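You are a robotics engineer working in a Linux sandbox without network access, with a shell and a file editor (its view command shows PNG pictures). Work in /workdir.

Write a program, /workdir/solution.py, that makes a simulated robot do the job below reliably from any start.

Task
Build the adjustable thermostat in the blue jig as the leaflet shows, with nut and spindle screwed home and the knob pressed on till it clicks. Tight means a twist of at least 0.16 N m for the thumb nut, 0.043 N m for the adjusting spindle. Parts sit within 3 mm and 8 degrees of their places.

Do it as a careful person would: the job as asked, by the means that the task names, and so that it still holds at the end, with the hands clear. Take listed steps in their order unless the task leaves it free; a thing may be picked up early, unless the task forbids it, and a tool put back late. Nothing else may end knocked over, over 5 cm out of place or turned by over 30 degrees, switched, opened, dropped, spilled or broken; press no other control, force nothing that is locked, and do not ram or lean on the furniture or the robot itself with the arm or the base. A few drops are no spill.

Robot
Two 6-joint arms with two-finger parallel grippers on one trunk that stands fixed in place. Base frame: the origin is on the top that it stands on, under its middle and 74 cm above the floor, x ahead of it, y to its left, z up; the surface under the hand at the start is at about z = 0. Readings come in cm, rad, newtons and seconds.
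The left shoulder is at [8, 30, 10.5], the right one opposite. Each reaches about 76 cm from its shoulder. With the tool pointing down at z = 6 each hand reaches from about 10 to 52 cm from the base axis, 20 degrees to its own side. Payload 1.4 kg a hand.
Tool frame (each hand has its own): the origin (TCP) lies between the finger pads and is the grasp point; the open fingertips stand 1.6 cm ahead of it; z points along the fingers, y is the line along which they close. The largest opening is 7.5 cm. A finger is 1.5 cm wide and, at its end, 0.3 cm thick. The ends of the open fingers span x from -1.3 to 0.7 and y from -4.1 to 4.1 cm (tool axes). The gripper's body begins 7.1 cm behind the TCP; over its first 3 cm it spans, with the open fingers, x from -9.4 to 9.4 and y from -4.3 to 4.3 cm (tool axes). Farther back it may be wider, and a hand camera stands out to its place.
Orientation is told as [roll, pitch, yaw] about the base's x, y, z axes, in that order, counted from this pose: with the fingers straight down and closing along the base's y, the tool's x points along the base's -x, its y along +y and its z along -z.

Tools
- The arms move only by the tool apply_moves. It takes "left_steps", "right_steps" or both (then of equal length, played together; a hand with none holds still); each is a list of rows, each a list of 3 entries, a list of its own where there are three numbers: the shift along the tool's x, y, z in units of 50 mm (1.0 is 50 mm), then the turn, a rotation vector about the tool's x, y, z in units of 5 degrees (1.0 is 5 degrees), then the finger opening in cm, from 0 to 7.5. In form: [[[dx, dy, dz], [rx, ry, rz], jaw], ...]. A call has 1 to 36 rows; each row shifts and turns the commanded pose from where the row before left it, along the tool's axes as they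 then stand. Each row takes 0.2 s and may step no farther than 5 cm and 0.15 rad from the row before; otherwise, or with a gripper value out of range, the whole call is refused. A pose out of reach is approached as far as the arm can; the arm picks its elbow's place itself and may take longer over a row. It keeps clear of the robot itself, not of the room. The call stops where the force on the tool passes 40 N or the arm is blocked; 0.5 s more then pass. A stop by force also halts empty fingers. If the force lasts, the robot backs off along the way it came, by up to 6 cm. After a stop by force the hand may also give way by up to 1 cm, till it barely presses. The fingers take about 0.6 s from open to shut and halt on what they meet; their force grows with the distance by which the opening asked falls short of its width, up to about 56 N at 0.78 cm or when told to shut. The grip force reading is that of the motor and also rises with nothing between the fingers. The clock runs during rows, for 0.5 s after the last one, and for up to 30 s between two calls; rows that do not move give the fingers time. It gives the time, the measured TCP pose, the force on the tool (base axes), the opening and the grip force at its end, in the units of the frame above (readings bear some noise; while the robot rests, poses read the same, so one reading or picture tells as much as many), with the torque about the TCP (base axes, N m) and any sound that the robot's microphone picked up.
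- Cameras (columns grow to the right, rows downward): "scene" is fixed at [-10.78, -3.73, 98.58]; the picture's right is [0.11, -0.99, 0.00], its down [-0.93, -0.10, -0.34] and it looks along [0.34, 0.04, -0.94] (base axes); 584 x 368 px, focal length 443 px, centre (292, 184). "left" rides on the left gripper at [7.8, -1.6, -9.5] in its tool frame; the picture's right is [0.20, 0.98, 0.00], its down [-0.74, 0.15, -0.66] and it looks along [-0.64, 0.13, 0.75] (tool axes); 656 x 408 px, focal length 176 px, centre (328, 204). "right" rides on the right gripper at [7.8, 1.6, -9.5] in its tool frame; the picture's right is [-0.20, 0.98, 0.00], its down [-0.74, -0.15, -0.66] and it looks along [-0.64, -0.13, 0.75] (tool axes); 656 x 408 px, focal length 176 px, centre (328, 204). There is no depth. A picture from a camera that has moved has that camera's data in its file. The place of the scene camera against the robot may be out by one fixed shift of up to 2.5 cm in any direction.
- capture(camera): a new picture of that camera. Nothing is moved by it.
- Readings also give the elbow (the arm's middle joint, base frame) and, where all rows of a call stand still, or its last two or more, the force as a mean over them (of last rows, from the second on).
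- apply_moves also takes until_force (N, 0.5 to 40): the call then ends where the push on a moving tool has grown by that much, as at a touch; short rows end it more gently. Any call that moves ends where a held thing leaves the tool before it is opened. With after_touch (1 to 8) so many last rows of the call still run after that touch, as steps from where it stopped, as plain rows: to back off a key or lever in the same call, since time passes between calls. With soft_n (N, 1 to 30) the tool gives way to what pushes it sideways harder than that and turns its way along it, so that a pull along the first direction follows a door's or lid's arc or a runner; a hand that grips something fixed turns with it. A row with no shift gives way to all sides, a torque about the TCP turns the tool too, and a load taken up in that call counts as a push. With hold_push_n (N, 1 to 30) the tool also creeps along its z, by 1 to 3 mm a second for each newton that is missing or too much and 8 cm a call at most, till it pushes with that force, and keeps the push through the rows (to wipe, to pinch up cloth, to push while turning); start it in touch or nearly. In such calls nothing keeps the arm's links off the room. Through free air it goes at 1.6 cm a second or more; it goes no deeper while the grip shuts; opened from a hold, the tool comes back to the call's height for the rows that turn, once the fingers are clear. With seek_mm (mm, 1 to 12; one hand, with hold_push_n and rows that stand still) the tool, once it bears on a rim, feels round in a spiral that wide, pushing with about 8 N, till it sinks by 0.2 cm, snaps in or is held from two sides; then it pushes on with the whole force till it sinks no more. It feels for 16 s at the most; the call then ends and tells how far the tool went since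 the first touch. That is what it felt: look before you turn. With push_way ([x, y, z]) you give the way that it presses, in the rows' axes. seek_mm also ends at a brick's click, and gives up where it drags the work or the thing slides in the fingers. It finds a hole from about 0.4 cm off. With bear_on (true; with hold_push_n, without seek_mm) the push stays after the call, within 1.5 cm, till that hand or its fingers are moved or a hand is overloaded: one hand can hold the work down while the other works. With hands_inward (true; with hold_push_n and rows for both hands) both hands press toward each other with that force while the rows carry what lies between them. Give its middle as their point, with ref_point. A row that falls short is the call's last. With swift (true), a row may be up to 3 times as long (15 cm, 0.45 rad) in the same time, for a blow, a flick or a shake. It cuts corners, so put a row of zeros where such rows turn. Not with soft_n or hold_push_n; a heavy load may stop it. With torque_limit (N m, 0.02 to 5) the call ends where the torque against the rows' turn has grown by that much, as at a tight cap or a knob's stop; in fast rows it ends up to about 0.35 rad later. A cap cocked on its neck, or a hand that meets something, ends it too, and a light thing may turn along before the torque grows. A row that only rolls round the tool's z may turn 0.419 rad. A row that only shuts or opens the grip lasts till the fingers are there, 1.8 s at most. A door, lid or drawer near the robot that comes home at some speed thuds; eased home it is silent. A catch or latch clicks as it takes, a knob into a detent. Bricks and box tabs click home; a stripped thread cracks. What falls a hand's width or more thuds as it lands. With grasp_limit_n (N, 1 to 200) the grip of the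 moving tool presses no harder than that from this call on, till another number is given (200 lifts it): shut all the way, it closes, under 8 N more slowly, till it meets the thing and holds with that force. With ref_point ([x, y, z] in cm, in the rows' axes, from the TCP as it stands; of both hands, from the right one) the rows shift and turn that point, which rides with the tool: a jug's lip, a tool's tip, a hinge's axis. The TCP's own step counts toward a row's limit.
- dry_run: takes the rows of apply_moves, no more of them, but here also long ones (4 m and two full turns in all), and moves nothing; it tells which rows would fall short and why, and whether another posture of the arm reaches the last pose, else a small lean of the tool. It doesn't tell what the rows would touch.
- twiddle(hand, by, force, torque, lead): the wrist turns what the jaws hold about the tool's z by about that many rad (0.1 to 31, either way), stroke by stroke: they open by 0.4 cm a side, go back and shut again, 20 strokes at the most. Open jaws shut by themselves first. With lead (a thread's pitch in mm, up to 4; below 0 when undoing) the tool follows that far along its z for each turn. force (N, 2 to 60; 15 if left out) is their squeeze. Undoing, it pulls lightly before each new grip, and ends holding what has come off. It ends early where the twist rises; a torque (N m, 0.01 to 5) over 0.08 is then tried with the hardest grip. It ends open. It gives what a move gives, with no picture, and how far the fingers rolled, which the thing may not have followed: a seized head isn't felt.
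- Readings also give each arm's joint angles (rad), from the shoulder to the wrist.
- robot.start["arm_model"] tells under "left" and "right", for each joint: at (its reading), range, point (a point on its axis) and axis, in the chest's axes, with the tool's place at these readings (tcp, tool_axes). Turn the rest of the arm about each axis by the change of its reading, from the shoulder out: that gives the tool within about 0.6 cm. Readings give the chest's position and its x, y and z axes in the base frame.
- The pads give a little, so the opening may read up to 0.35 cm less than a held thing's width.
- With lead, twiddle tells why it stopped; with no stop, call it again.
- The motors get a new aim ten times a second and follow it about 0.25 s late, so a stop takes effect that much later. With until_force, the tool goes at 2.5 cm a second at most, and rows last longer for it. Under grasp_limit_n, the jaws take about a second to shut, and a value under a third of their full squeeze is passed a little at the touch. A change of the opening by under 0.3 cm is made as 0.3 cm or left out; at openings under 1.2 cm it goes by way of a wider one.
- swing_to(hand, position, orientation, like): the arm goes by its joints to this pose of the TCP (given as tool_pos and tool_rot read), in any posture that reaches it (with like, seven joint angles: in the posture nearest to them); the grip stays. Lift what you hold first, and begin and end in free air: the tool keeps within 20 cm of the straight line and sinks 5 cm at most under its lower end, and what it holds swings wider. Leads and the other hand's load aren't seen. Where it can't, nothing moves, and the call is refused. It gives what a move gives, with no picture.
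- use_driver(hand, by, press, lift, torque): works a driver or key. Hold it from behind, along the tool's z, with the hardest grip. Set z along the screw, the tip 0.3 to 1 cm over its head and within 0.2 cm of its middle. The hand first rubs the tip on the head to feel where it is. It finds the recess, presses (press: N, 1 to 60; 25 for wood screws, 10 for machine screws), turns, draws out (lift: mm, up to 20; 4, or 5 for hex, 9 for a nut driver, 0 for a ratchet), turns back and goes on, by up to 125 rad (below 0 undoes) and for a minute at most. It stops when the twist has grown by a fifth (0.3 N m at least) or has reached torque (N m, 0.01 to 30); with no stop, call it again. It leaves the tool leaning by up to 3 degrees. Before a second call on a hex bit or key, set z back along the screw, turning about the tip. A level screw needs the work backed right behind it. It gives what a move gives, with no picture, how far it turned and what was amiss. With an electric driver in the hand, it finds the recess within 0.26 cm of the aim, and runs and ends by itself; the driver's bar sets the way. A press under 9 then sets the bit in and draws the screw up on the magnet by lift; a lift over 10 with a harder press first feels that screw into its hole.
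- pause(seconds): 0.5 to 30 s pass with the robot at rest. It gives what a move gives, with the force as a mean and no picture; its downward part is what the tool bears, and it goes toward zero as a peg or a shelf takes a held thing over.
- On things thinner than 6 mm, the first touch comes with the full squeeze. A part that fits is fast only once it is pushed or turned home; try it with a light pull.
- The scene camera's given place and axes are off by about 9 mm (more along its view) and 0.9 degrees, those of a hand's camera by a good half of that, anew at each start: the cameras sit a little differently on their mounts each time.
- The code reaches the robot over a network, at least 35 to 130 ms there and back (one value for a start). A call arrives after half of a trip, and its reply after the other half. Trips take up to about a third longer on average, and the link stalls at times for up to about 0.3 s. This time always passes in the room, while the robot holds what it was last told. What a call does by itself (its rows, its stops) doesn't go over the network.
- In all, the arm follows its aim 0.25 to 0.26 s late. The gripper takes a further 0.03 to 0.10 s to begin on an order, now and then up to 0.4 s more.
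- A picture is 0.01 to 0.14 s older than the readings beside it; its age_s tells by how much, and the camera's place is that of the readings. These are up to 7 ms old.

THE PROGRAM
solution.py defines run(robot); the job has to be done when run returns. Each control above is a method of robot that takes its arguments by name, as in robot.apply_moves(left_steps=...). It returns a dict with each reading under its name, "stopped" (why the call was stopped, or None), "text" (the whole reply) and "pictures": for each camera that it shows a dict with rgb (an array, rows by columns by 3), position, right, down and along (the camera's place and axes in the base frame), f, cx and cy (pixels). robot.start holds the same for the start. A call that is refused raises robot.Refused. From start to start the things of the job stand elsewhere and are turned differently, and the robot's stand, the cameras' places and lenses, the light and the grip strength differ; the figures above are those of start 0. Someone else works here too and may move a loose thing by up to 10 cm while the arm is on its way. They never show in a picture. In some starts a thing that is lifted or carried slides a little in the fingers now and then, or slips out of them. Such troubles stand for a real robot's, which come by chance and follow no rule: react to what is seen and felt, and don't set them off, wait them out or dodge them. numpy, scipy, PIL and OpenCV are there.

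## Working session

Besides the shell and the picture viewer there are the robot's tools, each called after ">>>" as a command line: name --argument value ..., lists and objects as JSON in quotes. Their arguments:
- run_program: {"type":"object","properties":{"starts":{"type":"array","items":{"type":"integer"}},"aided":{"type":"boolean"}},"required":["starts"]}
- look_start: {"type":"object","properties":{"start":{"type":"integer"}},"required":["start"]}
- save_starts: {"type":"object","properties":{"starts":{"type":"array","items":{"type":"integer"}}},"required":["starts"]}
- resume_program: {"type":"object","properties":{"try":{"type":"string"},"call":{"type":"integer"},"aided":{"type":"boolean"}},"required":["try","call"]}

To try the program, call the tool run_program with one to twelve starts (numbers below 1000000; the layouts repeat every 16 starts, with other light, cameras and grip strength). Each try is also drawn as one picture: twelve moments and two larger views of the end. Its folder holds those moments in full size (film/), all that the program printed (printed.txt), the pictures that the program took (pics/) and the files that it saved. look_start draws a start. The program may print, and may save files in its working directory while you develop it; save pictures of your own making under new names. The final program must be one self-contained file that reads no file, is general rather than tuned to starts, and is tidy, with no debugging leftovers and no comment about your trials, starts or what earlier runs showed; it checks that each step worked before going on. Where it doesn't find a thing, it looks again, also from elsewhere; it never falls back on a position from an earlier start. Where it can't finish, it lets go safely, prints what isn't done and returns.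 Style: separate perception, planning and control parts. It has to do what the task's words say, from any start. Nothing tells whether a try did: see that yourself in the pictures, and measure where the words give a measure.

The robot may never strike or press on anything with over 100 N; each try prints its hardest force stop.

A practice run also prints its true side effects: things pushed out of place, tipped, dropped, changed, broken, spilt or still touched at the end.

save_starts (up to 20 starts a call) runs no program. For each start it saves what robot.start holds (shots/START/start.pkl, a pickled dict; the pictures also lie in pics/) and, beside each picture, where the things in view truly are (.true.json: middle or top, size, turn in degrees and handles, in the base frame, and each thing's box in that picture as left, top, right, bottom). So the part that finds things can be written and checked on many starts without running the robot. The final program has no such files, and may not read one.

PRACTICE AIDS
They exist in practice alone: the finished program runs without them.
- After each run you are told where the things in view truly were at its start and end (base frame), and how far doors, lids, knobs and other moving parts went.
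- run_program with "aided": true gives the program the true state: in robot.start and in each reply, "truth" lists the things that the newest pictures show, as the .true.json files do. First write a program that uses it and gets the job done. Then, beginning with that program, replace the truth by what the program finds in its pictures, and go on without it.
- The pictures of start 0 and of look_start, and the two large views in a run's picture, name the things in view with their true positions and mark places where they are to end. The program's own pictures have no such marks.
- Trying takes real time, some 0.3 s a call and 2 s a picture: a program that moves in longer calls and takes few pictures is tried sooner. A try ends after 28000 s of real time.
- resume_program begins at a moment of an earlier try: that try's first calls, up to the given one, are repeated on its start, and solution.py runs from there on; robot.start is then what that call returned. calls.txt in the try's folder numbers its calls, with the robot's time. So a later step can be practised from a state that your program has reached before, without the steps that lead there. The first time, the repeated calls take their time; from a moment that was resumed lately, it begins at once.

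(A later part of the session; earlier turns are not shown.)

```bash
cd /workdir; cat src/f_arm.py; sed -n 292,312p src/i_job.py
```

```text
from e_kinematics import *
# =============================================================================
# Control: moving the soft arms
# =============================================================================

# Friction holds each joint till its command lies some way off.  A command that goes past that
# dead zone for one row and comes back makes a fine step; a longer move is led by the drag.
DEAD_ZONE = np.array([11.0, 29.5, 21.4, 15.2, 18.0, 17.7]) * 1e-3
PULSE_GAIN = np.array([0.76, 0.89, 0.79, 0.59, 0.61, 0.6])
DRAG = np.array([8.5, 19.0, 13.0, 11.5, 13.0, 12.5]) * 1e-3
SAG = np.array([0.0, 2.5, 2.3, 0.0, 0.0, 0.0]) * 1e-3
SCATTER = np.array([2.5, 3.2, 2.8, 1.8, 1.8, 1.5]) * 1e-3
PLAY = np.array([1.5, 0.5, 0.5, 1.5, 1.8, 0.5]) * 1e-3
STIFFNESS = np.array([80.0, 80.0, 80.0, 10.0, 10.0, 10.0])      # N m for each rad
JOINT_SETS = np.array(list(itertools.product((0, 1), repeat=6)))[1:]

# What parts the true arm from the readings: joint offsets, flex per N m, the base's shift, tilt and backlash.
USUAL_FAULTS = np.r_[np.zeros(9), 0.01, 0.01, 0.01, np.zeros(6), 0.0022]
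FAULT_SPREAD = np.r_[np.full(6, 0.028), 0, 0.002, 0.003, 0.006, 0.006, 0.006, np.full(3, 0.3), 0.018, 0.018, 0.005, 0.001]
BASE_YAW, SHOULDER, WRIST_ROLL = np.eye(6)[[0, 1, 5]]
HAND_BALLS = np.array([(0, 0, 0, 2.6), (-1.2, 0, -2.5, 2.7), (-3, 0, -5, 3.4), (-4.4, 2, -8, 4.0), (-4.4, -2, -8, 4.0),
                       (-4.4, 0, -12.5, 4.3), (-4.4, 0, -16.6, 4.3), (8.4, 0, -10.4, 2.8), (3, 0, -13, 1.8)])
BALL_RADII = np.r_[HAND_BALLS[:, 3], 5.2, np.full(6, 4.0), np.full(5, 4.8), 7.0, 7.0]
OWN_BASE = slice(-7, None)
MAX_GAP = 7.5


class Setback(Exception):
    """A step did not work as planned."""


class Balk(Setback):
    """The robot would not go the way that it was told."""


@functools.cache
def hand_points(gap):
    """Points on the edges of a hand with its fingers so far apart (tool frame)."""
    fingers = [np.vstack([shape.edges[::4, :3], shape.pieces[0].corners]) + [0, side * gap / 2, 0]
               for shape, side in zip(FINGERS, (1, -1))]
    return np.vstack(fingers + [SHAPES[name].edges[:, :3] for name in ("palm", "stalk")])


class Arm:
    """One arm: where its hand truly is, and how to bring it elsewhere."""

    def __init__(self, rig, side):
        start, self.belief = rig.robot.start, rig.belief
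        self.rig, self.side = rig, side
        self.kinematics = Kinematics(start["arm_model"][side], start["chest position"])
        self.command = self._reading(start)
        self.q, self.jaw, self.load = self.kinematics.solve(self.command), MAX_GAP, None
        self.lag = 0.0      # where the base stands in its backlash, from -1 to 1
        self.dead_zone = np.array([DEAD_ZONE, DEAD_ZONE])
        self.faults = self.belief.reset(Numbers(USUAL_FAULTS), np.diag(FAULT_SPREAD ** 2))
        self.hand = self.belief.reset(Frame(self.hand_pose(self.q)), spread(0.1, 0.005))
        self.belief.mix(self.hand, 1.0, self.faults, self._fault_rates(self.q))
        mount = inverse(self.command) @ camera_pose(start["pictures"][side])
        self.camera = self.belief.reset(Frame(mount, self.hand), spread(0.4, 0.007))
        self.fingers = [Frame(np.eye(4), self.hand, shape, "finger") for shape in FINGERS]
        self.body = [Frame(np.eye(4), self.hand, SHAPES[name]) for name in ("palm", "stalk")]
        self.links = [Frame(np.eye(4), None, SHAPES["link"]) for _ in range(2)]
        self.foot = Frame(pose(self.kinematics.points[0] * [1, 1, 0]), None, SHAPES["foot"])
        self.absorb(start)

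    # ---- the true arm ----

    def _reading(self, reply):
        turned = Rotation.from_euler("xyz", reply[self.side + "_tool_rot"]).as_matrix()
        return pose(reply[self.side + "_tool_pos"], turned @ TOOL_DOWN)

    def _weight_torques(self, q):
        """What the weight of the links beyond each joint puts on it, in N m."""
        points, axes = self.kinematics.joints(q)
        hand = carry_all(self.kinematics.tool_pose(q), np.array([[-3.5, 0, -10.0]]))
        centres = np.concatenate([(points[..., 1:3, :] + points[..., 2:4, :]) / 2, points[..., 4:5, :], hand], -2)
        weights = np.array([0.12, 0.1, 0.05, 0.09]) * (np.arange(6)[:, None] < [2, 3, 4, 6])
        levers = weights @ centres - weights.sum(1)[:, None] * points
        return (np.cross(UP, levers) * axes).sum(-1)

    @property
    def backlash(self):
        return np.clip(self.faults.local[18], 0.001, 0.005)

    def _bend(self, q):
        faults = self.faults.local
        return faults[:6] + faults[6:12] * self._weight_torques(q) + faults[18] * self.lag * BASE_YAW

    def _base(self):
        foot = self.kinematics.points[0]
        return pose(foot + self.faults.local[12:15], self.faults.local[15:18]) @ pose(-foot)

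    def _fault_rates(self, q):
        """The hand's twist for each unit of each fault."""
        tool = self.kinematics.tool_pose(q + self._bend(q))
        joints = self.kinematics.jacobian(q + self._bend(q), tool[:3, 3])
        joints = np.kron(np.eye(2), tool[:3, :3].T) @ joints
        base = twist_rates(pose(-self.kinematics.points[0]) @ tool)
        return np.c_[joints, joints * self._weight_torques(q), base, joints[:, 0] * self.lag]

    def hand_pose(self, q):
        """Where the hand truly is at these joint readings."""
        return self._base() @ self.kinematics.tool_pose(q + self._bend(q))

    def posture(self, hand_poses):
        """Joint readings that put the hand there, and their margin."""
        true = self.kinematics.solve(inverse(self._base()) @ hand_poses)
        q = true - self._bend(true)
        return q, np.minimum(self.kinematics.margin(true), self.kinematics.margin(q))

    def balls(self, q):
        """Centres of balls of BALL_RADII that cover the whole arm."""
        points = self.kinematics.joints(q)[0]
        shares = np.linspace(0, 1, 6)[:, None]
        links = [points[..., j:j + 1, :] * (1 - shares) + points[..., j - 1:j, :] * shares for j in (3, 2)]
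        return np.concatenate([carry_all(self.hand_pose(q), HAND_BALLS[:, :3]), points[..., 4:5, :], links[0],
                               links[1][..., 1:, :], points[..., :1, :] - np.outer([0, 4], UP)], -2)

    @property
    def solids(self):
        return [*self.fingers, *self.body, *self.links, self.foot]

    @property
    def overreach(self):
        """How far the fingertips reach below the foot of the load."""
        back = inverse(self.load.world)
        return -min(carry(back @ finger.world, finger.shape.pieces[0].corners)[:, 2].min() for finger in self.fingers)

    def solids_at(self, hand):
        """The hand's solids and its load, were the hand at this pose."""
        riders = [*self.fingers, *self.body] + [self.load] * bool(self.load)
        return [Frame(hand @ rider.local, None, rider.shape) for rider in riders]

    def absorb(self, reply):
        """Follows a reading; the hand's own error fades as the posture changes."""
        q = self.kinematics.solve(self._reading(reply))
        step = np.abs(q - self.q)
        keep = np.exp(-np.linalg.norm(step) / 0.25)
        residue, before = twist_between(self.hand_pose(self.q), self.hand.local), self._fault_rates(self.q)
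        self.lag = np.clip(self.lag - (q - self.q)[0] / self.backlash, -1, 1)
        self.q, self.hand.local, rates = q, self.hand_pose(q), self._fault_rates(q)
        self.hand.nudge(keep * residue)
        self.belief.mix(self.hand, keep, self.faults, rates - keep * before)
        play = rates[:, :6] * np.minimum(0.7 * step, 1.3 * PLAY)
        self.belief.widen(self.hand, (1 - keep ** 2) * spread(0.1, 0.005) + play @ play.T + spread(0.004, 0.0004))
        self.gap = max(reply[self.side + "_finger_gap"], 0.0)
        for finger, side in zip(self.fingers, (1, -1)):
            finger.local = pose((0, side * self.gap / 2, 0))
        points = self.kinematics.joints(q)[0]
        for link, start, end in zip(self.links, points[1:3], points[2:4]):
            link.local = pose(start, unit(np.cross(UP, end - start)) * np.arccos(unit(end - start)[2]))

    def view(self):
        return View(self.rig.call("capture", camera=self.side)["pictures"][self.side], self.camera)

    # ---- moves ----

    def _rows(self, postures):
        poses = [self.command, *self.kinematics.tool_pose(np.array(postures))]
        twists = [twist_between(a, b) for a, b in zip(poses, poses[1:])]
        return [[(t[:3] / 5).tolist(), (np.degrees(t[3:]) / 5).tolist(), float(self.jaw)] for t in twists]

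    def _send(self, postures, **options):
        """Commands these joint angles, one row each."""
        for first in range(0, len(postures), 36):
            batch = postures[first:first + 36]
            reply = self.rig.move("apply_moves", **{self.side + "_steps": self._rows(batch)}, **options)
            self.command = self.kinematics.tool_pose(batch[-1])
            if reply["stopped"]:
                self.relax()
                raise Setback(f"the {self.side} arm was stopped: {reply['stopped']}")
            if "short" in reply["text"]:
                self.relax()
                raise Balk(f"the {self.side} arm fell short")
        return reply

    def relax(self):
        """Sets the command to where the arm is, so that it presses on nothing."""
        here = self.kinematics.tool_pose(self.q - SAG)
        self.rig.move("swing_to", hand=self.side, position=here[:3, 3].tolist(),
                      orientation=Rotation.from_matrix(here[:3, :3] @ TOOL_DOWN).as_euler("xyz").tolist(),
                      like=np.insert(self.q, 2, 0.0).tolist())
        self.command, self.dead_zone = here, np.array([DEAD_ZONE, DEAD_ZONE])

    def objection(self, postures):
        """What the robot itself has against going through these postures, if anything."""
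        text = self.rig.call("dry_run", **{self.side + "_steps": self._rows(postures)})["text"]
        return text if "short" in text else ""

    def may_take(self, posture):
        """Whether the robot lets the arm take this posture, whatever it has against the way there."""
        return " 12 (" not in self.objection(np.linspace(self.q, posture, 13)[1:])

    def glide(self, postures, pace=3.0):
        """Goes through the postures along straight lines in joint space, at most `pace` cm a row."""
        commands = []
        for start, end in zip([self.q, *postures], postures):
            line = self.kinematics.tool_pose(np.linspace(start, end, 9))
            length = np.linalg.norm(np.diff(line[:, :3, 3], axis=0), axis=1).max() * 8
            swing = np.linalg.norm(turn_of(np.swapaxes(line[:-1, :3, :3], 1, 2) @ line[1:, :3, :3]), axis=1).max() * 8
            count = int(1.25 * max(length / pace, swing / 0.1)) + 1
            shares = np.arange(1, count + 1) / count
            shares = shares - np.sin(2 * np.pi * shares) / (8 * np.pi)
            lead = DRAG * np.clip((end - start) / 0.002, -1, 1) - SAG
            commands += [start + share * (end - start) + lead for share in (*shares, 1.0)]
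        self._send([*commands, commands[-1], postures[-1] - SAG])
        if len(commands) > 12:
            self.relax()

    def led(self, postures):
        """Commands that take the arm through closely spaced postures, one row each."""
        return postures + DRAG * np.clip(np.gradient(postures, axis=0) / 0.002, -1, 1) - SAG

    def yielding(self, postures, point, force):
        """How far the joints give way in each posture under a downward push on the point."""
        return np.array([self.kinematics.jacobian(q, point)[2] * -force / 100 / STIFFNESS for q in postures])

    def trace(self, commands):
        """Follows the commands without a halt; gives the twist about the vertical at their end."""
        return self._send([*commands], swift=True)[self.side + "_wrist_torque"][2]

    def push(self, point, force, posture):
        """Bears down on a point with this force, which the joints yield about this posture."""
        now, goal = self.kinematics.solve(self.command), posture + self.yielding([posture], point, force)[0] - SAG
        self._send([*np.linspace(now, goal, 5)[1:], goal, goal])

    def _pulse(self, step):
        start, ways = self.q, ((step > 0).astype(int), np.arange(6))
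        self._send([start + np.sign(step) * self.dead_zone[ways] + step / PULSE_GAIN - SAG, start + step - SAG])
        lacking = np.clip(np.sign(step) * (start + step - self.q), -0.004, 0.004) / PULSE_GAIN
        self.dead_zone[ways] = np.clip(self.dead_zone[ways] + 0.3 * lacking, 0.6 * DEAD_ZONE, 1.45 * DEAD_ZONE)

    def _best_step(self, frame, axes, miss, tolerance):
        """The joint step, by as few joints as will do, that is likeliest to end within the tolerance."""
        rates = np.kron(np.eye(2), axes.T) @ self.kinematics.jacobian(self.q, frame.place) / tolerance[:, None]
        used, lacking = rates * JOINT_SETS[:, None, :], miss / tolerance
        normal = np.swapaxes(used, 1, 2) @ used + np.diag(1e-4 * (rates ** 2).sum(0) + 1e-6)
        steps = np.linalg.solve(normal, (lacking @ used)[..., None])[..., 0]
        left = np.abs(steps @ rates.T - lacking)
        scatter = np.sqrt(JOINT_SETS * (SCATTER ** 2 + (0.08 * steps) ** 2) @ rates.T ** 2 + 0.02)
        chance = np.log(ndtr((1 - left) / scatter) - ndtr((-1 - left) / scatter) + 1e-30).sum(1)
        return steps[(chance - 0.25 * (left ** 2).sum(1)).argmax()]

    def settle(self, frame, goal, tolerance, tries=8):
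        """Brings a frame that rides on the hand to the goal, within a tolerance in the goal's axes."""
        for _ in range(tries):
            miss = miss_of(frame, goal)
            if (np.abs(miss) < tolerance).all():
                return True
            step = self._best_step(frame, goal[:3, :3], miss, tolerance)
            step[0] += (step[0] != 0) * self.backlash * (np.sign(step[0]) + self.lag)
            if np.abs(step).max() < 0.025:
                self._pulse(step)
            else:
                self.glide([self.q + step], pace=0.6)
        return bool((np.abs(miss_of(frame, goal)) < tolerance).all())

    def open(self, gap):
        self.jaw = min(gap, MAX_GAP)
        self._send([self.q - SAG])

    def shut(self, force):
        self.jaw = 0.0
        self._send([self.q - SAG] * 3, grasp_limit_n=force)


def miss_of(frame, goal):
    """The shift and turn, in the goal's axes, that the frame lacks."""
    return -twist_between(goal, frame.world)


class Rig:
    """The robot with both its arms, which follow every reading."""

    def __init__(self, robot, belief):
        self.robot, self.belief, self.sounds = robot, belief, []
        self.arms = [Arm(self, side) for side in ("left", "right")]

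    def call(self, control, **arguments):
        try:
            reply = getattr(self.robot, control)(**arguments)
        except self.robot.Refused as refusal:
            raise Balk(f"the robot refused a move: {refusal}") from None
        if reply.get("heard"):
            self.sounds.append(str(reply["heard"]))
        return reply

    def move(self, control, **arguments):
        reply = self.call(control, **arguments)
        for arm in self.arms:
            arm.absorb(reply)
        return reply

    def other(self, arm):
        return self.arms[1 - self.arms.index(arm)]
        props = [thing for thing in self.scene.things if thing is not part]
        topples = rise_between(part.shape, goal, draped(part.shape, goal, props)) > 0.12
        self.let_go(arm, raised(part.world, goal[2, 3] - part.place[2]), 0.15, spare=2.5 if topples else 0.7)
        if topples:
            self.lose(part)
        self.rise(arm, 3.0 + part.shape.box[1, 2] / 2)
        self.scene.look(arm)

    def let_go(self, arm, where, doubt, parent=None, spare=0.7):
        arm.open(arm.gap + spare)
        self.scene.rest(arm.load, where, doubt, doubt, parent)
        self.belief.widen(arm.load, spread((0, 0, 0.05), (0.02, 0.02, 0)))
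        arm.load = None

    def watch(self, arm, sights, hands):
        """Brings the other hand's camera to where it sees these points from the side, while the arm works."""
        other, along = self.rig.other(arm), unit((arm.camera.place - sights.mean(0)) * [1, 1, 0])
        for distances in ((10, 22), (20, 32)):
            if self.go_and_see(other, sights, distances, (0.12, 0.9), company=hands,
                               merit=lambda towards: -0.8 * (towards @ along) ** 2 - 0.4 * towards[:, 2]):
                return [arm, other]
```

```bash
cd /workdir; ls runs/039_start58 | head -40; sed -n 3258,3312p runs/039_start58/calls.txt | cut -c1-200; grep -h "WIND" runs/039_start*/log.txt | grep -v "start58" | awk '{print}' | grep -B1 "WIND True" | cut -c1-170 | head -80
```

```text
allowed.txt
calls.txt
ck_0.pkl
ck_1.pkl
ck_10.pkl
ck_11.pkl
ck_2.pkl
ck_3.pkl
ck_4.pkl
ck_5.pkl
ck_6.pkl
ck_7.pkl
ck_8.pkl
ck_9.pkl
ck_r2786.pkl
ck_r2885.pkl
ck_r3284.pkl
ck_r3622.pkl
ck_r3870.pkl
ck_r4110.pkl
ck_r4350.pkl
ck_r4592.pkl
ck_r4850.pkl
ck_r5098.pkl
ck_r5371.pkl
ck_r5644.pkl
ck_r5894.pkl
ck_r6181.pkl
dbg
fallen_2818_washer.pkl
fallen_2823_washer.pkl
fallen_2828_washer.pkl
fallen_2927_washer.pkl
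fallen_2931_washer.pkl
fallen_2935_washer.pkl
film
film.png
log.txt
pics
printed.txt
3258 2212.4 s apply_moves
3259 2213.5 s apply_moves
3260 2214.4 s apply_moves
3261 2215.2 s apply_moves
3262 2216.1 s apply_moves
3263 2217.4 s apply_moves
3264 2217.6 s capture
3265 2221.9 s apply_moves
3266 2222.8 s swing_to
3267 2222.9 s capture
3268 2224.6 s apply_moves
3269 2224.8 s capture
3270 2226.8 s apply_moves
3271 2227.8 s apply_moves
3272 2229.4 s apply_moves
3273 2230.8 s apply_moves
3274 2231.6 s apply_moves
3275 2232.6 s apply_moves
3276 2233.6 s apply_moves
3277 2234.9 s apply_moves
3278 2236.5 s apply_moves
3279 2237.9 s apply_moves
3280 2238.8 s apply_moves
3281 2240.2 s apply_moves
3282 2241.3 s apply_moves
3283 2243.1 s apply_moves
3284 2244.0 s swing_to
3285 2245.3 s apply_moves
3286 2246.4 s apply_moves
3287 2247.4 s apply_moves
3288 2249.7 s apply_moves
3289 2250.5 s apply_moves
3290 2250.7 s dry_run
3291 2258.5 s apply_moves
3292 2261.7 s apply_moves
3293 2262.6 s swing_to
3294 2264.6 s apply_moves
3295 2264.7 s capture
3296 2266.8 s apply_moves
3297 2268.3 s apply_moves
3298 2268.4 s capture
3299 2270.4 s apply_moves
3300 2271.5 s apply_moves
3301 2272.5 s apply_moves
3302 2273.6 s apply_moves
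3303 2274.6 s apply_moves
3304 2276.0 s apply_moves
3305 2277.5 s apply_moves
3306 2278.5 s apply_moves
3307 2279.5 s apply_moves
3308 2280.4 s apply_moves
3309 2281.2 s apply_moves
3310 2282.2 s apply_moves
3311 2283.0 s apply_moves
3312 2283.8 s apply_moves
[2821 2437s] WIND False 2 h 3.17 [0.06, 0.06, 0.06, 0.05, 0.02, 0.03, 0.1, 0.16] T[27.5, 3.2, 5.6] 53/1 z[5.0, 6.2]
[2832 2458s] WIND True 2 h 3.14 [0.32, 0.32] T[27.6, 3.1, 5.6] 20/0 z[5.0, 6.2]
--
[3235 3033s] WIND False 2 h 2.55 [0.06, 0.03, 0.07, 0.05, 0.0, 0.06, 0.08, 0.11] T[27.5, 0.4, 6.6] -175/0 z[4.3, 9.0]
[3247 3052s] WIND True 2 h 2.49 [0.21, 0.13] T[27.5, 0.4, 6.6] 175/0 z[4.3, 9.0]
--
[2782 2777s] WIND False 2 h 3.15 [0.09, 0.02, 0.06, 0.02, 0.06, 0.08, 0.15, 0.28] T[22.5, 8.2, 5.6] -73/0 z[5.0, 6.2]
[2800 2835s] WIND True 2 h 3.11 [0.28, 0.43, 0.15, 0.48, 0.22, 0.02, 0.59, 0.33] T[22.5, 8.1, 5.6] -113/0 z[5.0, 6.2]
--
[3066 3296s] WIND False 2 h 2.55 [0.08, 0.05, 0.04, 0.05, 0.07, 0.01, 0.07, -0.02, 0.04, 0.04, 0.05, 0.02, 0.07, 0.05, 0.1] T[22.5, 5.3, 6.6] -141/0 z[4.3, 9.0]
[3078 3315s] WIND True 2 h 2.48 [0.15, 0.32] T[22.5, 5.4, 6.6] -144/1 z[4.3, 9.0]
--
[3700 2680s] WIND False 2 h 3.17 [0.03, 0.02, 0.04, 0.05, 0.06, 0.07, 0.07, 0.11] T[22.5, 8.1, 5.6] -10/0 z[5.0, 6.2]
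[3711 2714s] WIND True 2 h 3.13 [0.31, 0.42] T[22.6, 8.1, 5.6] -46/0 z[5.0, 6.2]
--
[3996 3449s] WIND False 2 h 2.56 [0.02, 0.01, 0.03, 0.04, 0.02, 0.06, 0.05, 0.09] T[22.4, 5.3, 6.6] -30/0 z[4.3, 9.0]
[4007 3483s] WIND True 2 h 2.49 [0.18, 0.14] T[22.5, 5.4, 6.6] -43/0 z[4.3, 9.0]
--
[4083 3071s] WIND False 2 h 3.19 [0.04, 0.06, 0.05, 0.05, 0.02, 0.04, 0.06, 0.08] T[22.5, 13.2, 5.6] -39/0 z[5.0, 6.2]
[4100 3172s] WIND True 2 h 3.13 [0.03, 0.06, 0.06, 0.06, 0.1, 0.19, 0.33, 0.39] T[22.5, 13.1, 5.6] 126/0 z[5.0, 6.2]
--
[4626 3931s] WIND False 2 h 2.51 [0.06, 0.02, 0.04, 0.04, 0.01, 0.03, 0.04, 0.16] T[22.4, 10.4, 6.6] -170/1 z[4.3, 9.0]
[4638 3958s] WIND True 2 h 2.44 [0.13, 0.23] T[22.5, 10.4, 6.6] -170/1 z[4.3, 9.0]
--
[2811 2466s] WIND False 2 h 3.17 [0.06, 0.05, 0.06, 0.08, 0.04, 0.08, 0.1, 0.15] T[27.5, 3.1, 5.6] 92/0 z[5.0, 6.2]
[2824 2507s] WIND True 2 h 3.13 [0.3, 0.38, 0.35] T[27.5, 3.1, 5.6] 47/0 z[5.0, 6.2]
--
[3058 3168s] WIND False 2 h 2.52 [0.06, 0.06, 0.05, 0.05, 0.05, 0.02, 0.06, 0.09] T[27.5, 0.4, 6.6] 60/0 z[4.2, 9.0]
[3071 3207s] WIND True 2 h 2.47 [0.21, 0.13, 0.27, 0.16] T[27.5, 0.4, 6.6] 57/0 z[4.3, 9.0]
--
[3278 3018s] WIND False 2 h 3.18 [0.06, 0.06, 0.04, 0.06, 0.04, 0.07, 0.11, 0.15] T[27.5, 3.2, 5.6] 153/1 z[5.0, 6.2]
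[3291 3068s] WIND True 2 h 3.13 [0.15, 0.33, 0.45] T[27.5, 3.1, 5.6] 105/0 z[5.0, 6.2]
--
[3898 3826s] WIND False 2 h 2.56 [0.03, 0.05, 0.03, 0.02, 0.04, 0.03, 0.04, 0.16] T[27.4, 0.4, 6.6] -90/1 z[4.2, 9.0]
[3909 3855s] WIND True 2 h 2.49 [0.28, 0.18] T[27.5, 0.4, 6.6] -93/1 z[4.3, 9.0]
--
[3496 3150s] WIND False 2 h 3.18 [0.07, 0.02, 0.04, 0.03, 0.07, 0.06, 0.11, 0.2] T[22.5, 3.2, 5.6] -167/1 z[5.0, 6.2]
[3509 3183s] WIND True 2 h 3.14 [0.28, 0.37, 0.41] T[22.5, 3.1, 5.6] 161/0 z[5.0, 6.2]
--
[3942 3876s] WIND False 2 h 2.55 [0.03, 0.07, 0.02, 0.03, 0.03, 0.03, 0.04, 0.04, 0.02, 0.04, -0.05, 0.06, -0.02, 0.08] T[22.5, 0.4, 6.6] -41/0 z[4.3, 9.0]
[3953 3899s] WIND True 2 h 2.49 [0.14, 0.24] T[22.5, 0.4, 6.6] -58/1 z[4.3, 9.0]
--
[3301 2647s] WIND False 2 h 3.17 [0.06, 0.05, 0.03, 0.07, 0.05, 0.07, 0.12, 0.16] T[22.5, 8.1, 5.6] 176/0 z[5.0, 6.2]
[3314 2691s] WIND True 2 h 3.13 [0.35, 0.42] T[22.6, 8.1, 5.6] 137/1 z[5.0, 6.2]
--
[3554 3321s] WIND False 2 h 2.55 [0.02, 0.04, 0.02, 0.05, 0.02, 0.0, 0.02, 0.19] T[22.5, 5.3, 6.6] 154/0 z[4.3, 9.0]
[3566 3346s] WIND True 2 h 2.49 [0.15, 0.29] T[22.5, 5.3, 6.6] 153/1 z[4.3, 9.0]
--
[3370 3210s] WIND False 2 h 3.16 [0.11, 0.09, 0.04, 0.05, 0.05, 0.05, 0.12, 0.23] T[22.5, 18.1, 5.6] -161/0 z[5.0, 6.2]
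[3383 3244s] WIND True 2 h 3.12 [0.38, 0.32] T[22.6, 18.1, 5.6] 168/1 z[5.0, 6.2]
--
[3951 4007s] WIND False 2 h 2.54 [0.07, 0.04, 0.07, 0.04, 0.05, 0.06, 0.02, 0.01, 0.05, 0.02, 0.08, 0.04, 0.07, 0.07, 0.16] T[22.5, 15.3, 6.6] 80/0 z[4.3, 9.0]
[3963 4040s] WIND True 2 h 2.48 [0.11, 0.22, 0.17] T[22.5, 15.3, 6.6] 80/1 z[4.3, 9.0]
--
[2927 2764s] WIND False 2 h 3.15 [0.06, 0.06, 0.06, 0.03, 0.08, 0.07, 0.0, 0.16] T[27.5, -1.9, 5.6] -140/0 z[5.0, 6.2]
[2939 2804s] WIND True 2 h 3.10 [0.23, 0.32, 0.33] T[27.5, -1.9, 5.6] -180/0 z[5.0, 6.2]
--
[3198 3382s] WIND False 2 h 2.54 [0.01, 0.02, 0.03, 0.07, 0.05, 0.05, 0.05, 0.02, 0.07, 0.06, 0.07, 0.1] T[27.5, -4.7, 6.6] -46/0 z[4.3, 9.0]
[3210 3407s] WIND True 2 h 2.48 [0.21, 0.13] T[27.5, -4.7, 6.6] -56/0 z[4.2, 9.0]
--
[2979 2683s] WIND False 2 h 3.17 [0.03, 0.08, 0.06, 0.01, 0.07, 0.07, 0.08, 0.21] T[22.5, 8.1, 5.6] 12/0 z[5.0, 6.2]
[2997 2715s] WIND True 2 h 3.12 [0.04, 0.41, 0.52] T[22.5, 8.1, 5.6] -28/0 z[5.0, 6.2]
--
[3255 3177s] WIND False 2 h 2.54 [0.04, 0.03, 0.01, 0.01, 0.03, 0.02, 0.05, 0.12] T[22.5, 5.3, 6.6] -131/1 z[4.3, 9.0]
[3267 3197s] WIND True 2 h 2.48 [0.12, 0.24] T[22.5, 5.3, 6.6] -139/1 z[4.3, 9.0]
```

```bash
cd /workdir; cat harness.py; cat sol_full.py; cat sol_res.py
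```

```text
"""Development only: logging, overlays, checkpoints."""
import sys,os,pickle,time,json,glob,traceback
sys.path[:0]=['/workdir/src','/workdir']
import i_job
from i_job import *
np.set_printoptions(precision=2,suppress=True,linewidth=200)
T0=time.time()
class Proxy:
    def __init__(s,robot,calls=0): s.__dict__.update(robot=robot,calls=calls,start=robot.start,Refused=robot.Refused,truth={},last=robot.start); s.note(robot.start)
    def note(s,r):
        tr=r.get('truth') or []
        if isinstance(tr,dict): tr=tr.get('things',[])
        s.now=tr
        for t in tr:
            k=(t['name'],)+(tuple(np.round(t['centre'][:2])) if 'spacer' in t['name'] else ()); s.truth[k]=t
    def __getattr__(s,name):
        f=getattr(s.robot,name)
        def g(**k):
            s.calls+=1; r=f(**k); s.note(r)
            if 'time' in r: s.last=r
            if name not in('capture','dry_run'):
                if r.get('stopped') or any(w in r['text'].lower() for w in ('short','click','crack','thud','sound','hear')):
                    log('TEXT',name,r.get('stopped'),[l for l in r['text'].split('\n') if l and not l.startswith(('left_','right_','chest','time'))],[k for k in r if k not in s.start and k!='truth'])
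            return r
        return g
ROBOT=[None]; LOG=[None]
def log(*a,loud=False):
    if LOG[0] is None: LOG[0]=open('log.txt','w')
    r=ROBOT[0]; line=f"[{r.calls if r else 0} {time.time()-T0:.0f}s] "+' '.join(f'{x:.2f}' if isinstance(x,float) else str(x) for x in a)
    print(line,file=LOG[0],flush=True)
    if loud: print(line)
SH={**{k:v for k,v in SHAPES.items()},'f0':FINGERS[0],'f1':FINGERS[1]}; SHID={id(v):k for k,v in SH.items()}
class P(pickle.Pickler):
    def persistent_id(s,o):
        if isinstance(o,Proxy): return 'robot'
        if isinstance(o,Shape): return SHID.get(id(o))
class U(pickle.Unpickler):
    def persistent_load(s,k): return ROBOT[0] if k=='robot' else SH[k]
def save(name,o):
    with open(name,'wb') as f: P(f).dump(o)
def load(name):
    with open(name,'rb') as f: return U(f).load()
def overlay(c,focus=None,s=3,half=(75,60),dots=True):
    cs=c if isinstance(c,list) else [c]
    v=cs[0].view; im=cv2.resize(v.rgb[:,:,::-1].astype('u1'),None,fx=s,fy=s,interpolation=cv2.INTER_CUBIC)
    for c in cs if dots else []:
      for p,o,k,cl,u in zip(c.pixels,c.offsets,c.contrast,c.clear,c.usable):
        if not u: continue
        col=(0,255,0) if (abs(o)<.8 and k>9) else (0,0,255)
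        if not cl: col=(255,255,0) if col[1] else (255,0,255)
        cv2.circle(im,tuple(int(x) for x in ((p+.5)*s*16-8)),9,col,-1,cv2.LINE_AA,4)
    if focus is not None:
        x,y=np.clip(v.project(focus)[0],half,v.size-half).astype(int); im=im[(y-half[1])*s:(y+half[1])*s,(x-half[0])*s:(x+half[0])*s]
    return np.ascontiguousarray(im[::-1,::-1])
FOCUS=[None]; N=[0]
def safely(hook,*a,**k):
    try: hook(*a,**k)
    except Exception: log('HOOKERROR',traceback.format_exc()[-300:])
def wrap_method(cls,name,after=None,before=None):
    f=getattr(cls,name)
    def g(self,*a,**k):
        if before: safely(before,self,*a,**k)
        t=time.time(); r=f(self,*a,**k)
        if after: safely(after,self,r,time.time()-t,*a,**k)
        return r
    setattr(cls,name,g)
def sig(b,f): return np.sqrt(np.diag(b.of(f)))*[10,10,10,1e3,1e3,1e3]
MM=np.array([10,10,10,1e3,1e3,1e3])
def V(t): return '['+' '.join(f'{x:.1f}' for x in t[:3])+'|'+' '.join(f'{x:.0f}' for x in t[3:])+']'
def after_fit(s,fit,dt,views,*a,**k):
    N[0]+=1; p=FOCUS[0] if FOCUS[0] in s.parts else None; os.makedirs('dbg',exist_ok=True)
    ims=[overlay(cs,p.middle,4) if p else overlay(cs,None,2) for v in views for cs in [[c for c in fit.contours if c.view is v]]]
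    im=np.hstack(ims); cv2.putText(im,f'{N[0]} {p.name if p else ""}',(4,16),0,.6,(0,255,255),1); cv2.imwrite(f'dbg/{N[0]:04d}.jpg',im,[1,88])
    txt=' '.join(f'{b.name[:5]}={fit.match(b,faint=b is p):.2f}/{fit.seen(b,faint=b is p):.0f}' for b in ([p,s.fixtures['jig']] if p else list(s.fixtures.values())) if fit.seen(b,faint=True))
    hands=' '.join(a.side[0]+V(fit.moved[a.hand]*MM) for a in s.rig.arms if a.hand in fit.moved)
    if p and p in [a.load for a in s.rig.arms]: txt+=' '+truth_miss(p,s)
    log(f'  look{N[0]}',txt,hands,*(['part',V(twist_between(CFG['was'],p.local)*MM),'sig',V(sig(s.belief,p))] if p else []))
    JOB[0] and watch_stack(JOB[0])
JOB=[None]; LASTT={}
def watch_stack(job):
    for p in job.stack:
        if p.name=='spacer': continue
        for t in ROBOT[0].now:
            if NAMES.get(t['name'])==p.name:
                now=np.r_[t['centre'],0 if p.name in ROUND else t['yaw'],t['tilt']]; old=LASTT.setdefault(p.name,now)
                if (np.abs(now-old)>[.15,.15,.15,1.5,1.5]).any(): log('MOVED',p.name,old,'->',now); LASTT[p.name]=now
def before_fit(s,views,*a,**k):
    once=CFG.pop('once',None); CFG['was']=FOCUS[0] and FOCUS[0].local
    if CFG.get('keep') or once:
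        os.makedirs('dbg',exist_ok=True)
        for v in views: v.__dict__.pop('tints',None); v.__dict__.pop('ridges',None)
        save(f'dbg/{N[0]+1:04d}{once or ""}.pkl',(s,views,FOCUS[0]))
CFG={}
def instrument():
    wrap_method(Scene,'fit',after_fit,before_fit)
    wrap_method(Scene,'fit_fingers',lambda s,r,dt,arm:log('fingers',arm.side,arm.gap,r,arm.camera.local[:3,3],sig(s.belief,arm.camera).round(1)))
    st={}
    wrap_method(Arm,'settle',lambda s,r,dt,frame,goal,tol,*a:log('  settle',r,ROBOT[0].calls-st['n'],V(st['m']),'->',V(miss_of(frame,goal)*MM)),lambda s,frame,goal,*a:st.update(n=ROBOT[0].calls,m=miss_of(frame,goal)*MM))
    wrap_method(Arm,'shut',lambda s,r,dt,f:log('shut',s.gap,ROBOT[0].last[s.side+'_grasp_force']))
    wrap_method(Planner,'route',lambda s,r,dt,arm,goal,*a,**k:log('route',arm.side,len(r or ''),f'{dt:.1f}s',arm.hand_pose(goal)[:3,3].round(1)))
    wrap_method(Planner,'viewpoint',lambda s,r,dt,arm,target,*a,**k:log('viewpoint',arm.side,f'{dt:.1f}s',target.mean(0),None if r is None else (arm.hand_pose(r[-1])@arm.camera.local)[:3,3]-target.mean(0)))
    def tr(s,r,dt,part,*a,**k):
        r,direct=r; start=part.world
        log('transfer',part.name,start[:3,3],f'{dt:.1f}s',st.pop('asked',0),st.pop('no',0),*([None] if r is None else ['direct' if direct else f'RELAY {r.goal[:3,3]} tilt {np.degrees(tilt_of(r.goal)):.0f}',r.merit,r.arm.side,'contact',carry(r.hold,[0,0,TIP]),'toolz',(start@r.hold)[:3,2],'toolx',(start@r.hold)[:3,0],(r.goal@r.hold)[:3,0]]))
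    wrap_method(Planner,'move_for',tr)
    wrap_method(Arm,'objection',lambda s,r,dt,p:r and len(p)!=12 and log('objection',len(p),r[:230]))
    def pl(s,r,dt,step,**k):
        if not CFG.get('pulses'): return
        I=lambda v:' '.join(f'{x*1e3:5.1f}' for x in v); l=ROBOT[0].last
        log('      pulse',I(step),'|',I(s.q-st['q']),'| dz',I(s.dead_zone[(step>0).astype(int),np.arange(6)]/DEAD_ZONE/1e3),l[s.side+'_ft_force'])
    wrap_method(Arm,'_pulse',pl,lambda s,step:st.update(q=s.q.copy()))
    wrap_method(Job,'pick',lambda s,r,dt,part,way:log('PICKED',part.name,way.arm.side,way.arm.gap,near_truth(part)),lambda s,part,*a,**k:FOCUS.__setitem__(0,part))
    def rl(s,r,dt,part,views,fit,*a):
        if r is not fit: log('RELOCATE',part.name,len(views),f'{fit.match(part,faint=True):.2f} -> {r.match(part,faint=True):.2f}/{r.seen(part,faint=True)}',V(twist_between(st['rl'],part.local)*MM),truth_miss(part,s))
    wrap_method(Scene,'relocate',rl,lambda s,part,*a:st.update(rl=part.local))
    def me(s,fit,dt,part,where,views):
        FOCUS[0]=part; st['me']=f'{fit.match(part,faint=True):.2f}/{fit.seen(part,faint=True)}x{len(views)}'; st['mv']=views
        cv2.imwrite(f'dbg/{N[0]:04d}m.jpg',np.hstack([overlay(c,part.middle,4,(50,50)) for c in fit.contours]),[1,88])
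    wrap_method(Scene,'measure',me)
    def ex(s,r,dt,part,*a):
        step=next(x for x in STEPS[len(s.stack)::-1] if x.name==part.name)
        log('EXAMINE',part.name,st['me'],f'{r:.2f}',V(twist_between(s.on_guide(step,step.seat),part.world)*MM),f'tilt {np.degrees(tilt_of(inverse(s.foot)@part.world)):.1f}',near_truth(part))
        for v in st['mv']: v.__dict__.pop('tints',None); v.__dict__.pop('ridges',None)
        save(f'dbg/{N[0]:04d}exam.pkl',(s.scene,st['mv'],part))
    wrap_method(Job,'examine',ex)
    wrap_method(Job,'lower',lambda s,r,dt,arm,step,*a:log('LOWER',step.name,r,f'{s.height_of(arm.load)-step.release:.2f}'))
    wrap_method(Planner,'way_out',lambda s,r,dt,arm:log('WAYOUT',arm.side,r is not None,arm.hand.place))
    def idn(s,r,dt,stills,name,*a):
        if a[2]: keep_stills(f'fallen_{ROBOT[0].calls}_{name}.pkl',s,stills,name,a[0],r[0])
        log('IDENT',name,len(stills),f'{dt:.1f}s',[f'{g.score:.2f}' for g in st['g'][:3]],len(r[1]),*([r[0].place,f'{np.degrees(yaw_of(r[0].world)):.0f}/{np.degrees(tilt_of(r[0].world)):.0f}',near_truth(r[0],True)] if r[0] else [None]))
    wrap_method(Scene,'identify',idn)
    import g_scene; gp=g_scene.guess_part
    def gp2(*a): st['g']=gp(*a); return st['g']
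    g_scene.guess_part=gp2
    def fs(s,r,dt,views,*a):
        log('SCENERY',r,f'{dt:.1f}s',{n:f.place[:2] for n,f in s.fixtures.items()},[(l.place[:2],int(np.degrees(yaw_of(l.world)))) for l in s.leaflets])
    wrap_method(Scene,'find_scenery',fs,lambda s,views,*a:save('scenery.pkl',(s,views)))
    def ns(s,r,dt,stills):
        out=[]
        for x in stills:
            x=copy.copy(x); x.__dict__.pop('tints'); x.__dict__.pop('untold'); out.append(x)
        save('stills.pkl',(s,out,ROBOT[0].truth))
    wrap_method(Scene,'note_strangers',ns)
    wrap_method(Job,'fit_part',None,lambda s,step:JOB.__setitem__(0,s))
    wrap_method(Job,'wind',lambda s,r,dt,arm,th,c,idle,stride:log('WIND',r,stride,f'h {s.height_of(s.stack[-1]):.2f}',st.pop('tw'),near_truth(s.stack[-1])),lambda *a:st.update(tw=[]))
    wrap_method(Arm,'trace',lambda s,r,dt,c:st.get('tw',[]).append(r))
    wrap_method(Arm,'push',lambda s,r,dt,p,f,q:log('PUSH',f,ROBOT[0].last[s.side+'_ft_force'],s.load.place,near_truth(s.load)))
    def co(s,r,dt,step):
        log('DONE',step.name,near_truth(s.stack[-1]),near_truth(s.stack[0])); checkpoint(s,len(s.stack))
    wrap_method(Job,'carry_out',co)
    wrap_method(Job,'take_stock',lambda s,r,dt:checkpoint(s,0))
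    def fh(s):
        if sys.exc_info()[1] and sys.exc_info()[1] is not st.get('exc'):
            st['exc']=sys.exc_info()[1]; log('RECOVER',sys.exc_info()[1],near_truth(FOCUS[0]) if FOCUS[0] else ''); checkpoint(s,f'r{ROBOT[0].calls}')
    wrap_method(Job,'free_hands',None,fh)
    wrap_method(Job,'check_load',None,lambda *a:CFG.update(once='load'))
    def al(arm,hand):
        r=al0(arm,hand); q=arm.posture(hand)[0]
        if JOB[0]: print(f'{JOB[0].planner._arm_room(arm,q[None],[PARKED])[0]:.2f}',int(r),*q.round(3),file=open('allowed.txt','a'))
        return r
    al0=Planner._is_allowed; Planner._is_allowed=staticmethod(al)
    wrap_method(Arm,'may_take',lambda s,r,dt,q:st.update(asked=st.get('asked',0)+1,no=st.get('no',0)+(not r)))
def keep_stills(path,s,stills,name,area,part):
    out=[]
    for x in stills:
        x=copy.copy(x); x.__dict__.pop('tints'); x.__dict__.pop('untold'); out.append(x)
    save(path,(s,out,ROBOT[0].truth,name,area,part))
def truth_miss(part,scene):
    ts=[t for t in ROBOT[0].now if NAMES.get(t['name'])==part.name]
    if not ts: return ''
    t=min(ts,key=lambda t:np.linalg.norm(part.middle-t['centre'])); d=t['centre']-part.middle
    return 'HELD[%.0f %.0f %.0f|%.0f/%.0f y%.0f]'%(*d*10,t['tilt'],np.degrees(tilt_of(part.world)),0 if part.name in ROUND else wrap(t['yaw']+90-np.degrees(yaw_of(inverse(scene.fixtures['jig'].world)@part.world)),90))
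def near_truth(part,all=False):
    r=ROBOT[0]; ts=[t for t in (r.truth.values() if all else r.now) if NAMES.get(t['name'])==part.name]
    if not ts: return 'unseen'
    t=min(ts,key=lambda t:np.linalg.norm(part.middle-t['centre'])); return f"T{t['centre']} {t['yaw']:.0f}/{t['tilt']:.0f} z{t['foot_top_z']}"
NAMES={'thermostat bracket':'bracket','bimetal strip':'bimetal','ceramic push pin':'pin','ceramic spacer':'spacer','copper contact blade':'copper','brass contact blade':'brass','steel bridge':'bridge','washer':'washer','red stop ring':'ring','thumb nut':'nut','adjusting spindle':'spindle','black knob':'knob','square ceramic tube':'tube'}
def truth_pose(t):
    n=NAMES[t['name']]; c=np.array(t['centre'],float); y=np.radians(t['yaw'])
    if n=='spindle' and t['tilt']>45: return pose([c[0],c[1],.9],y)@pose(rotation=[0,-np.pi/2,0])@pose([0,0,-2.34])
    return pose([c[0],c[1],1.4 if n=='brass' and t['foot_top_z'][0]>.5 else t['foot_top_z'][0]],y)@pose([-SHAPES[n].middle[0],0,0])
def start(robot,**cfg):
    CFG.update(cfg); instrument(); ROBOT[0]=Proxy(robot); return ROBOT[0]
def checkpoint(job,name):
    save(f'ck_{name}.pkl',(job,ROBOT[0].calls,ROBOT[0].truth)); log('CHECKPOINT',name,'call',ROBOT[0].calls)
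def resume(path):
    job,ROBOT[0].__dict__['calls'],ROBOT[0].__dict__['truth']=load(path); return job
def add_truth_parts(job,truth):
    jig=job.scene.fixtures['jig']; p=jig.place
    true=np.array([27.5 if p[0]>25 else 22.5,np.round((p[1]-1)/5)*5+1,0]); fix=jig.world@inverse(pose(true,-np.pi/2))
    for t in truth.values():
        if t['name'] in NAMES:
            part=job.scene.add_part(NAMES[t['name']],fix@truth_pose(t))
    return fix
def tell(r,side):
    log('REPLY',{k.replace(side+'_',''):v for k,v in r.items() if (k.startswith(side) and 'elbow' not in k) or k in('stopped','time','sound')})
    log('TEXT',' / '.join(l for l in r['text'].split('\n') if not l.startswith(('left_','right_','chest','time')))[:900])
def truths(job,*names):
    r=ROBOT[0]; log('TRUTH',[(NAMES[t['name']],t['centre'],t['yaw'],t['tilt'],t['foot_top_z']) for t in r.now if NAMES.get(t['name']) in names])
import sys; sys.path.insert(0,'/workdir')
from harness import *
def run(robot):
    robot=start(robot); job=Job(robot)
    try:
        job.set_up(); job.take_stock()
        for step in STEPS[:NSTEPS]: job.carry_out(step)
        log('SHIFTED',job.shifted(),np.max([np.abs(twist_between(job.seats[p],job.in_jig(p))) for p in job.stack],0),loud=True)
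    except Exception: log(traceback.format_exc()[-600:],loud=True)
    log('END',len(job.stack),[f'{a.backlash*1e3:.1f}' for a in job.rig.arms],loud=True)
    job.withdraw()
    log('FINAL',[(NAMES[t['name']],t['centre'],t['yaw'],t['tilt']) for k,t in robot.truth.items() if t['name'] in NAMES and 'spacer' not in t['name']])
NSTEPS=15
import sys; sys.path.insert(0,'/workdir')
from harness import *
def run(robot):
    robot=start(robot); job=resume(CK); JOB[0]=job
    try:
        for step in STEPS[len(job.stack):LAST]: job.carry_out(step)
    except Exception: log(traceback.format_exc()[-600:],loud=True)
    log('END',len(job.stack),loud=True)
```

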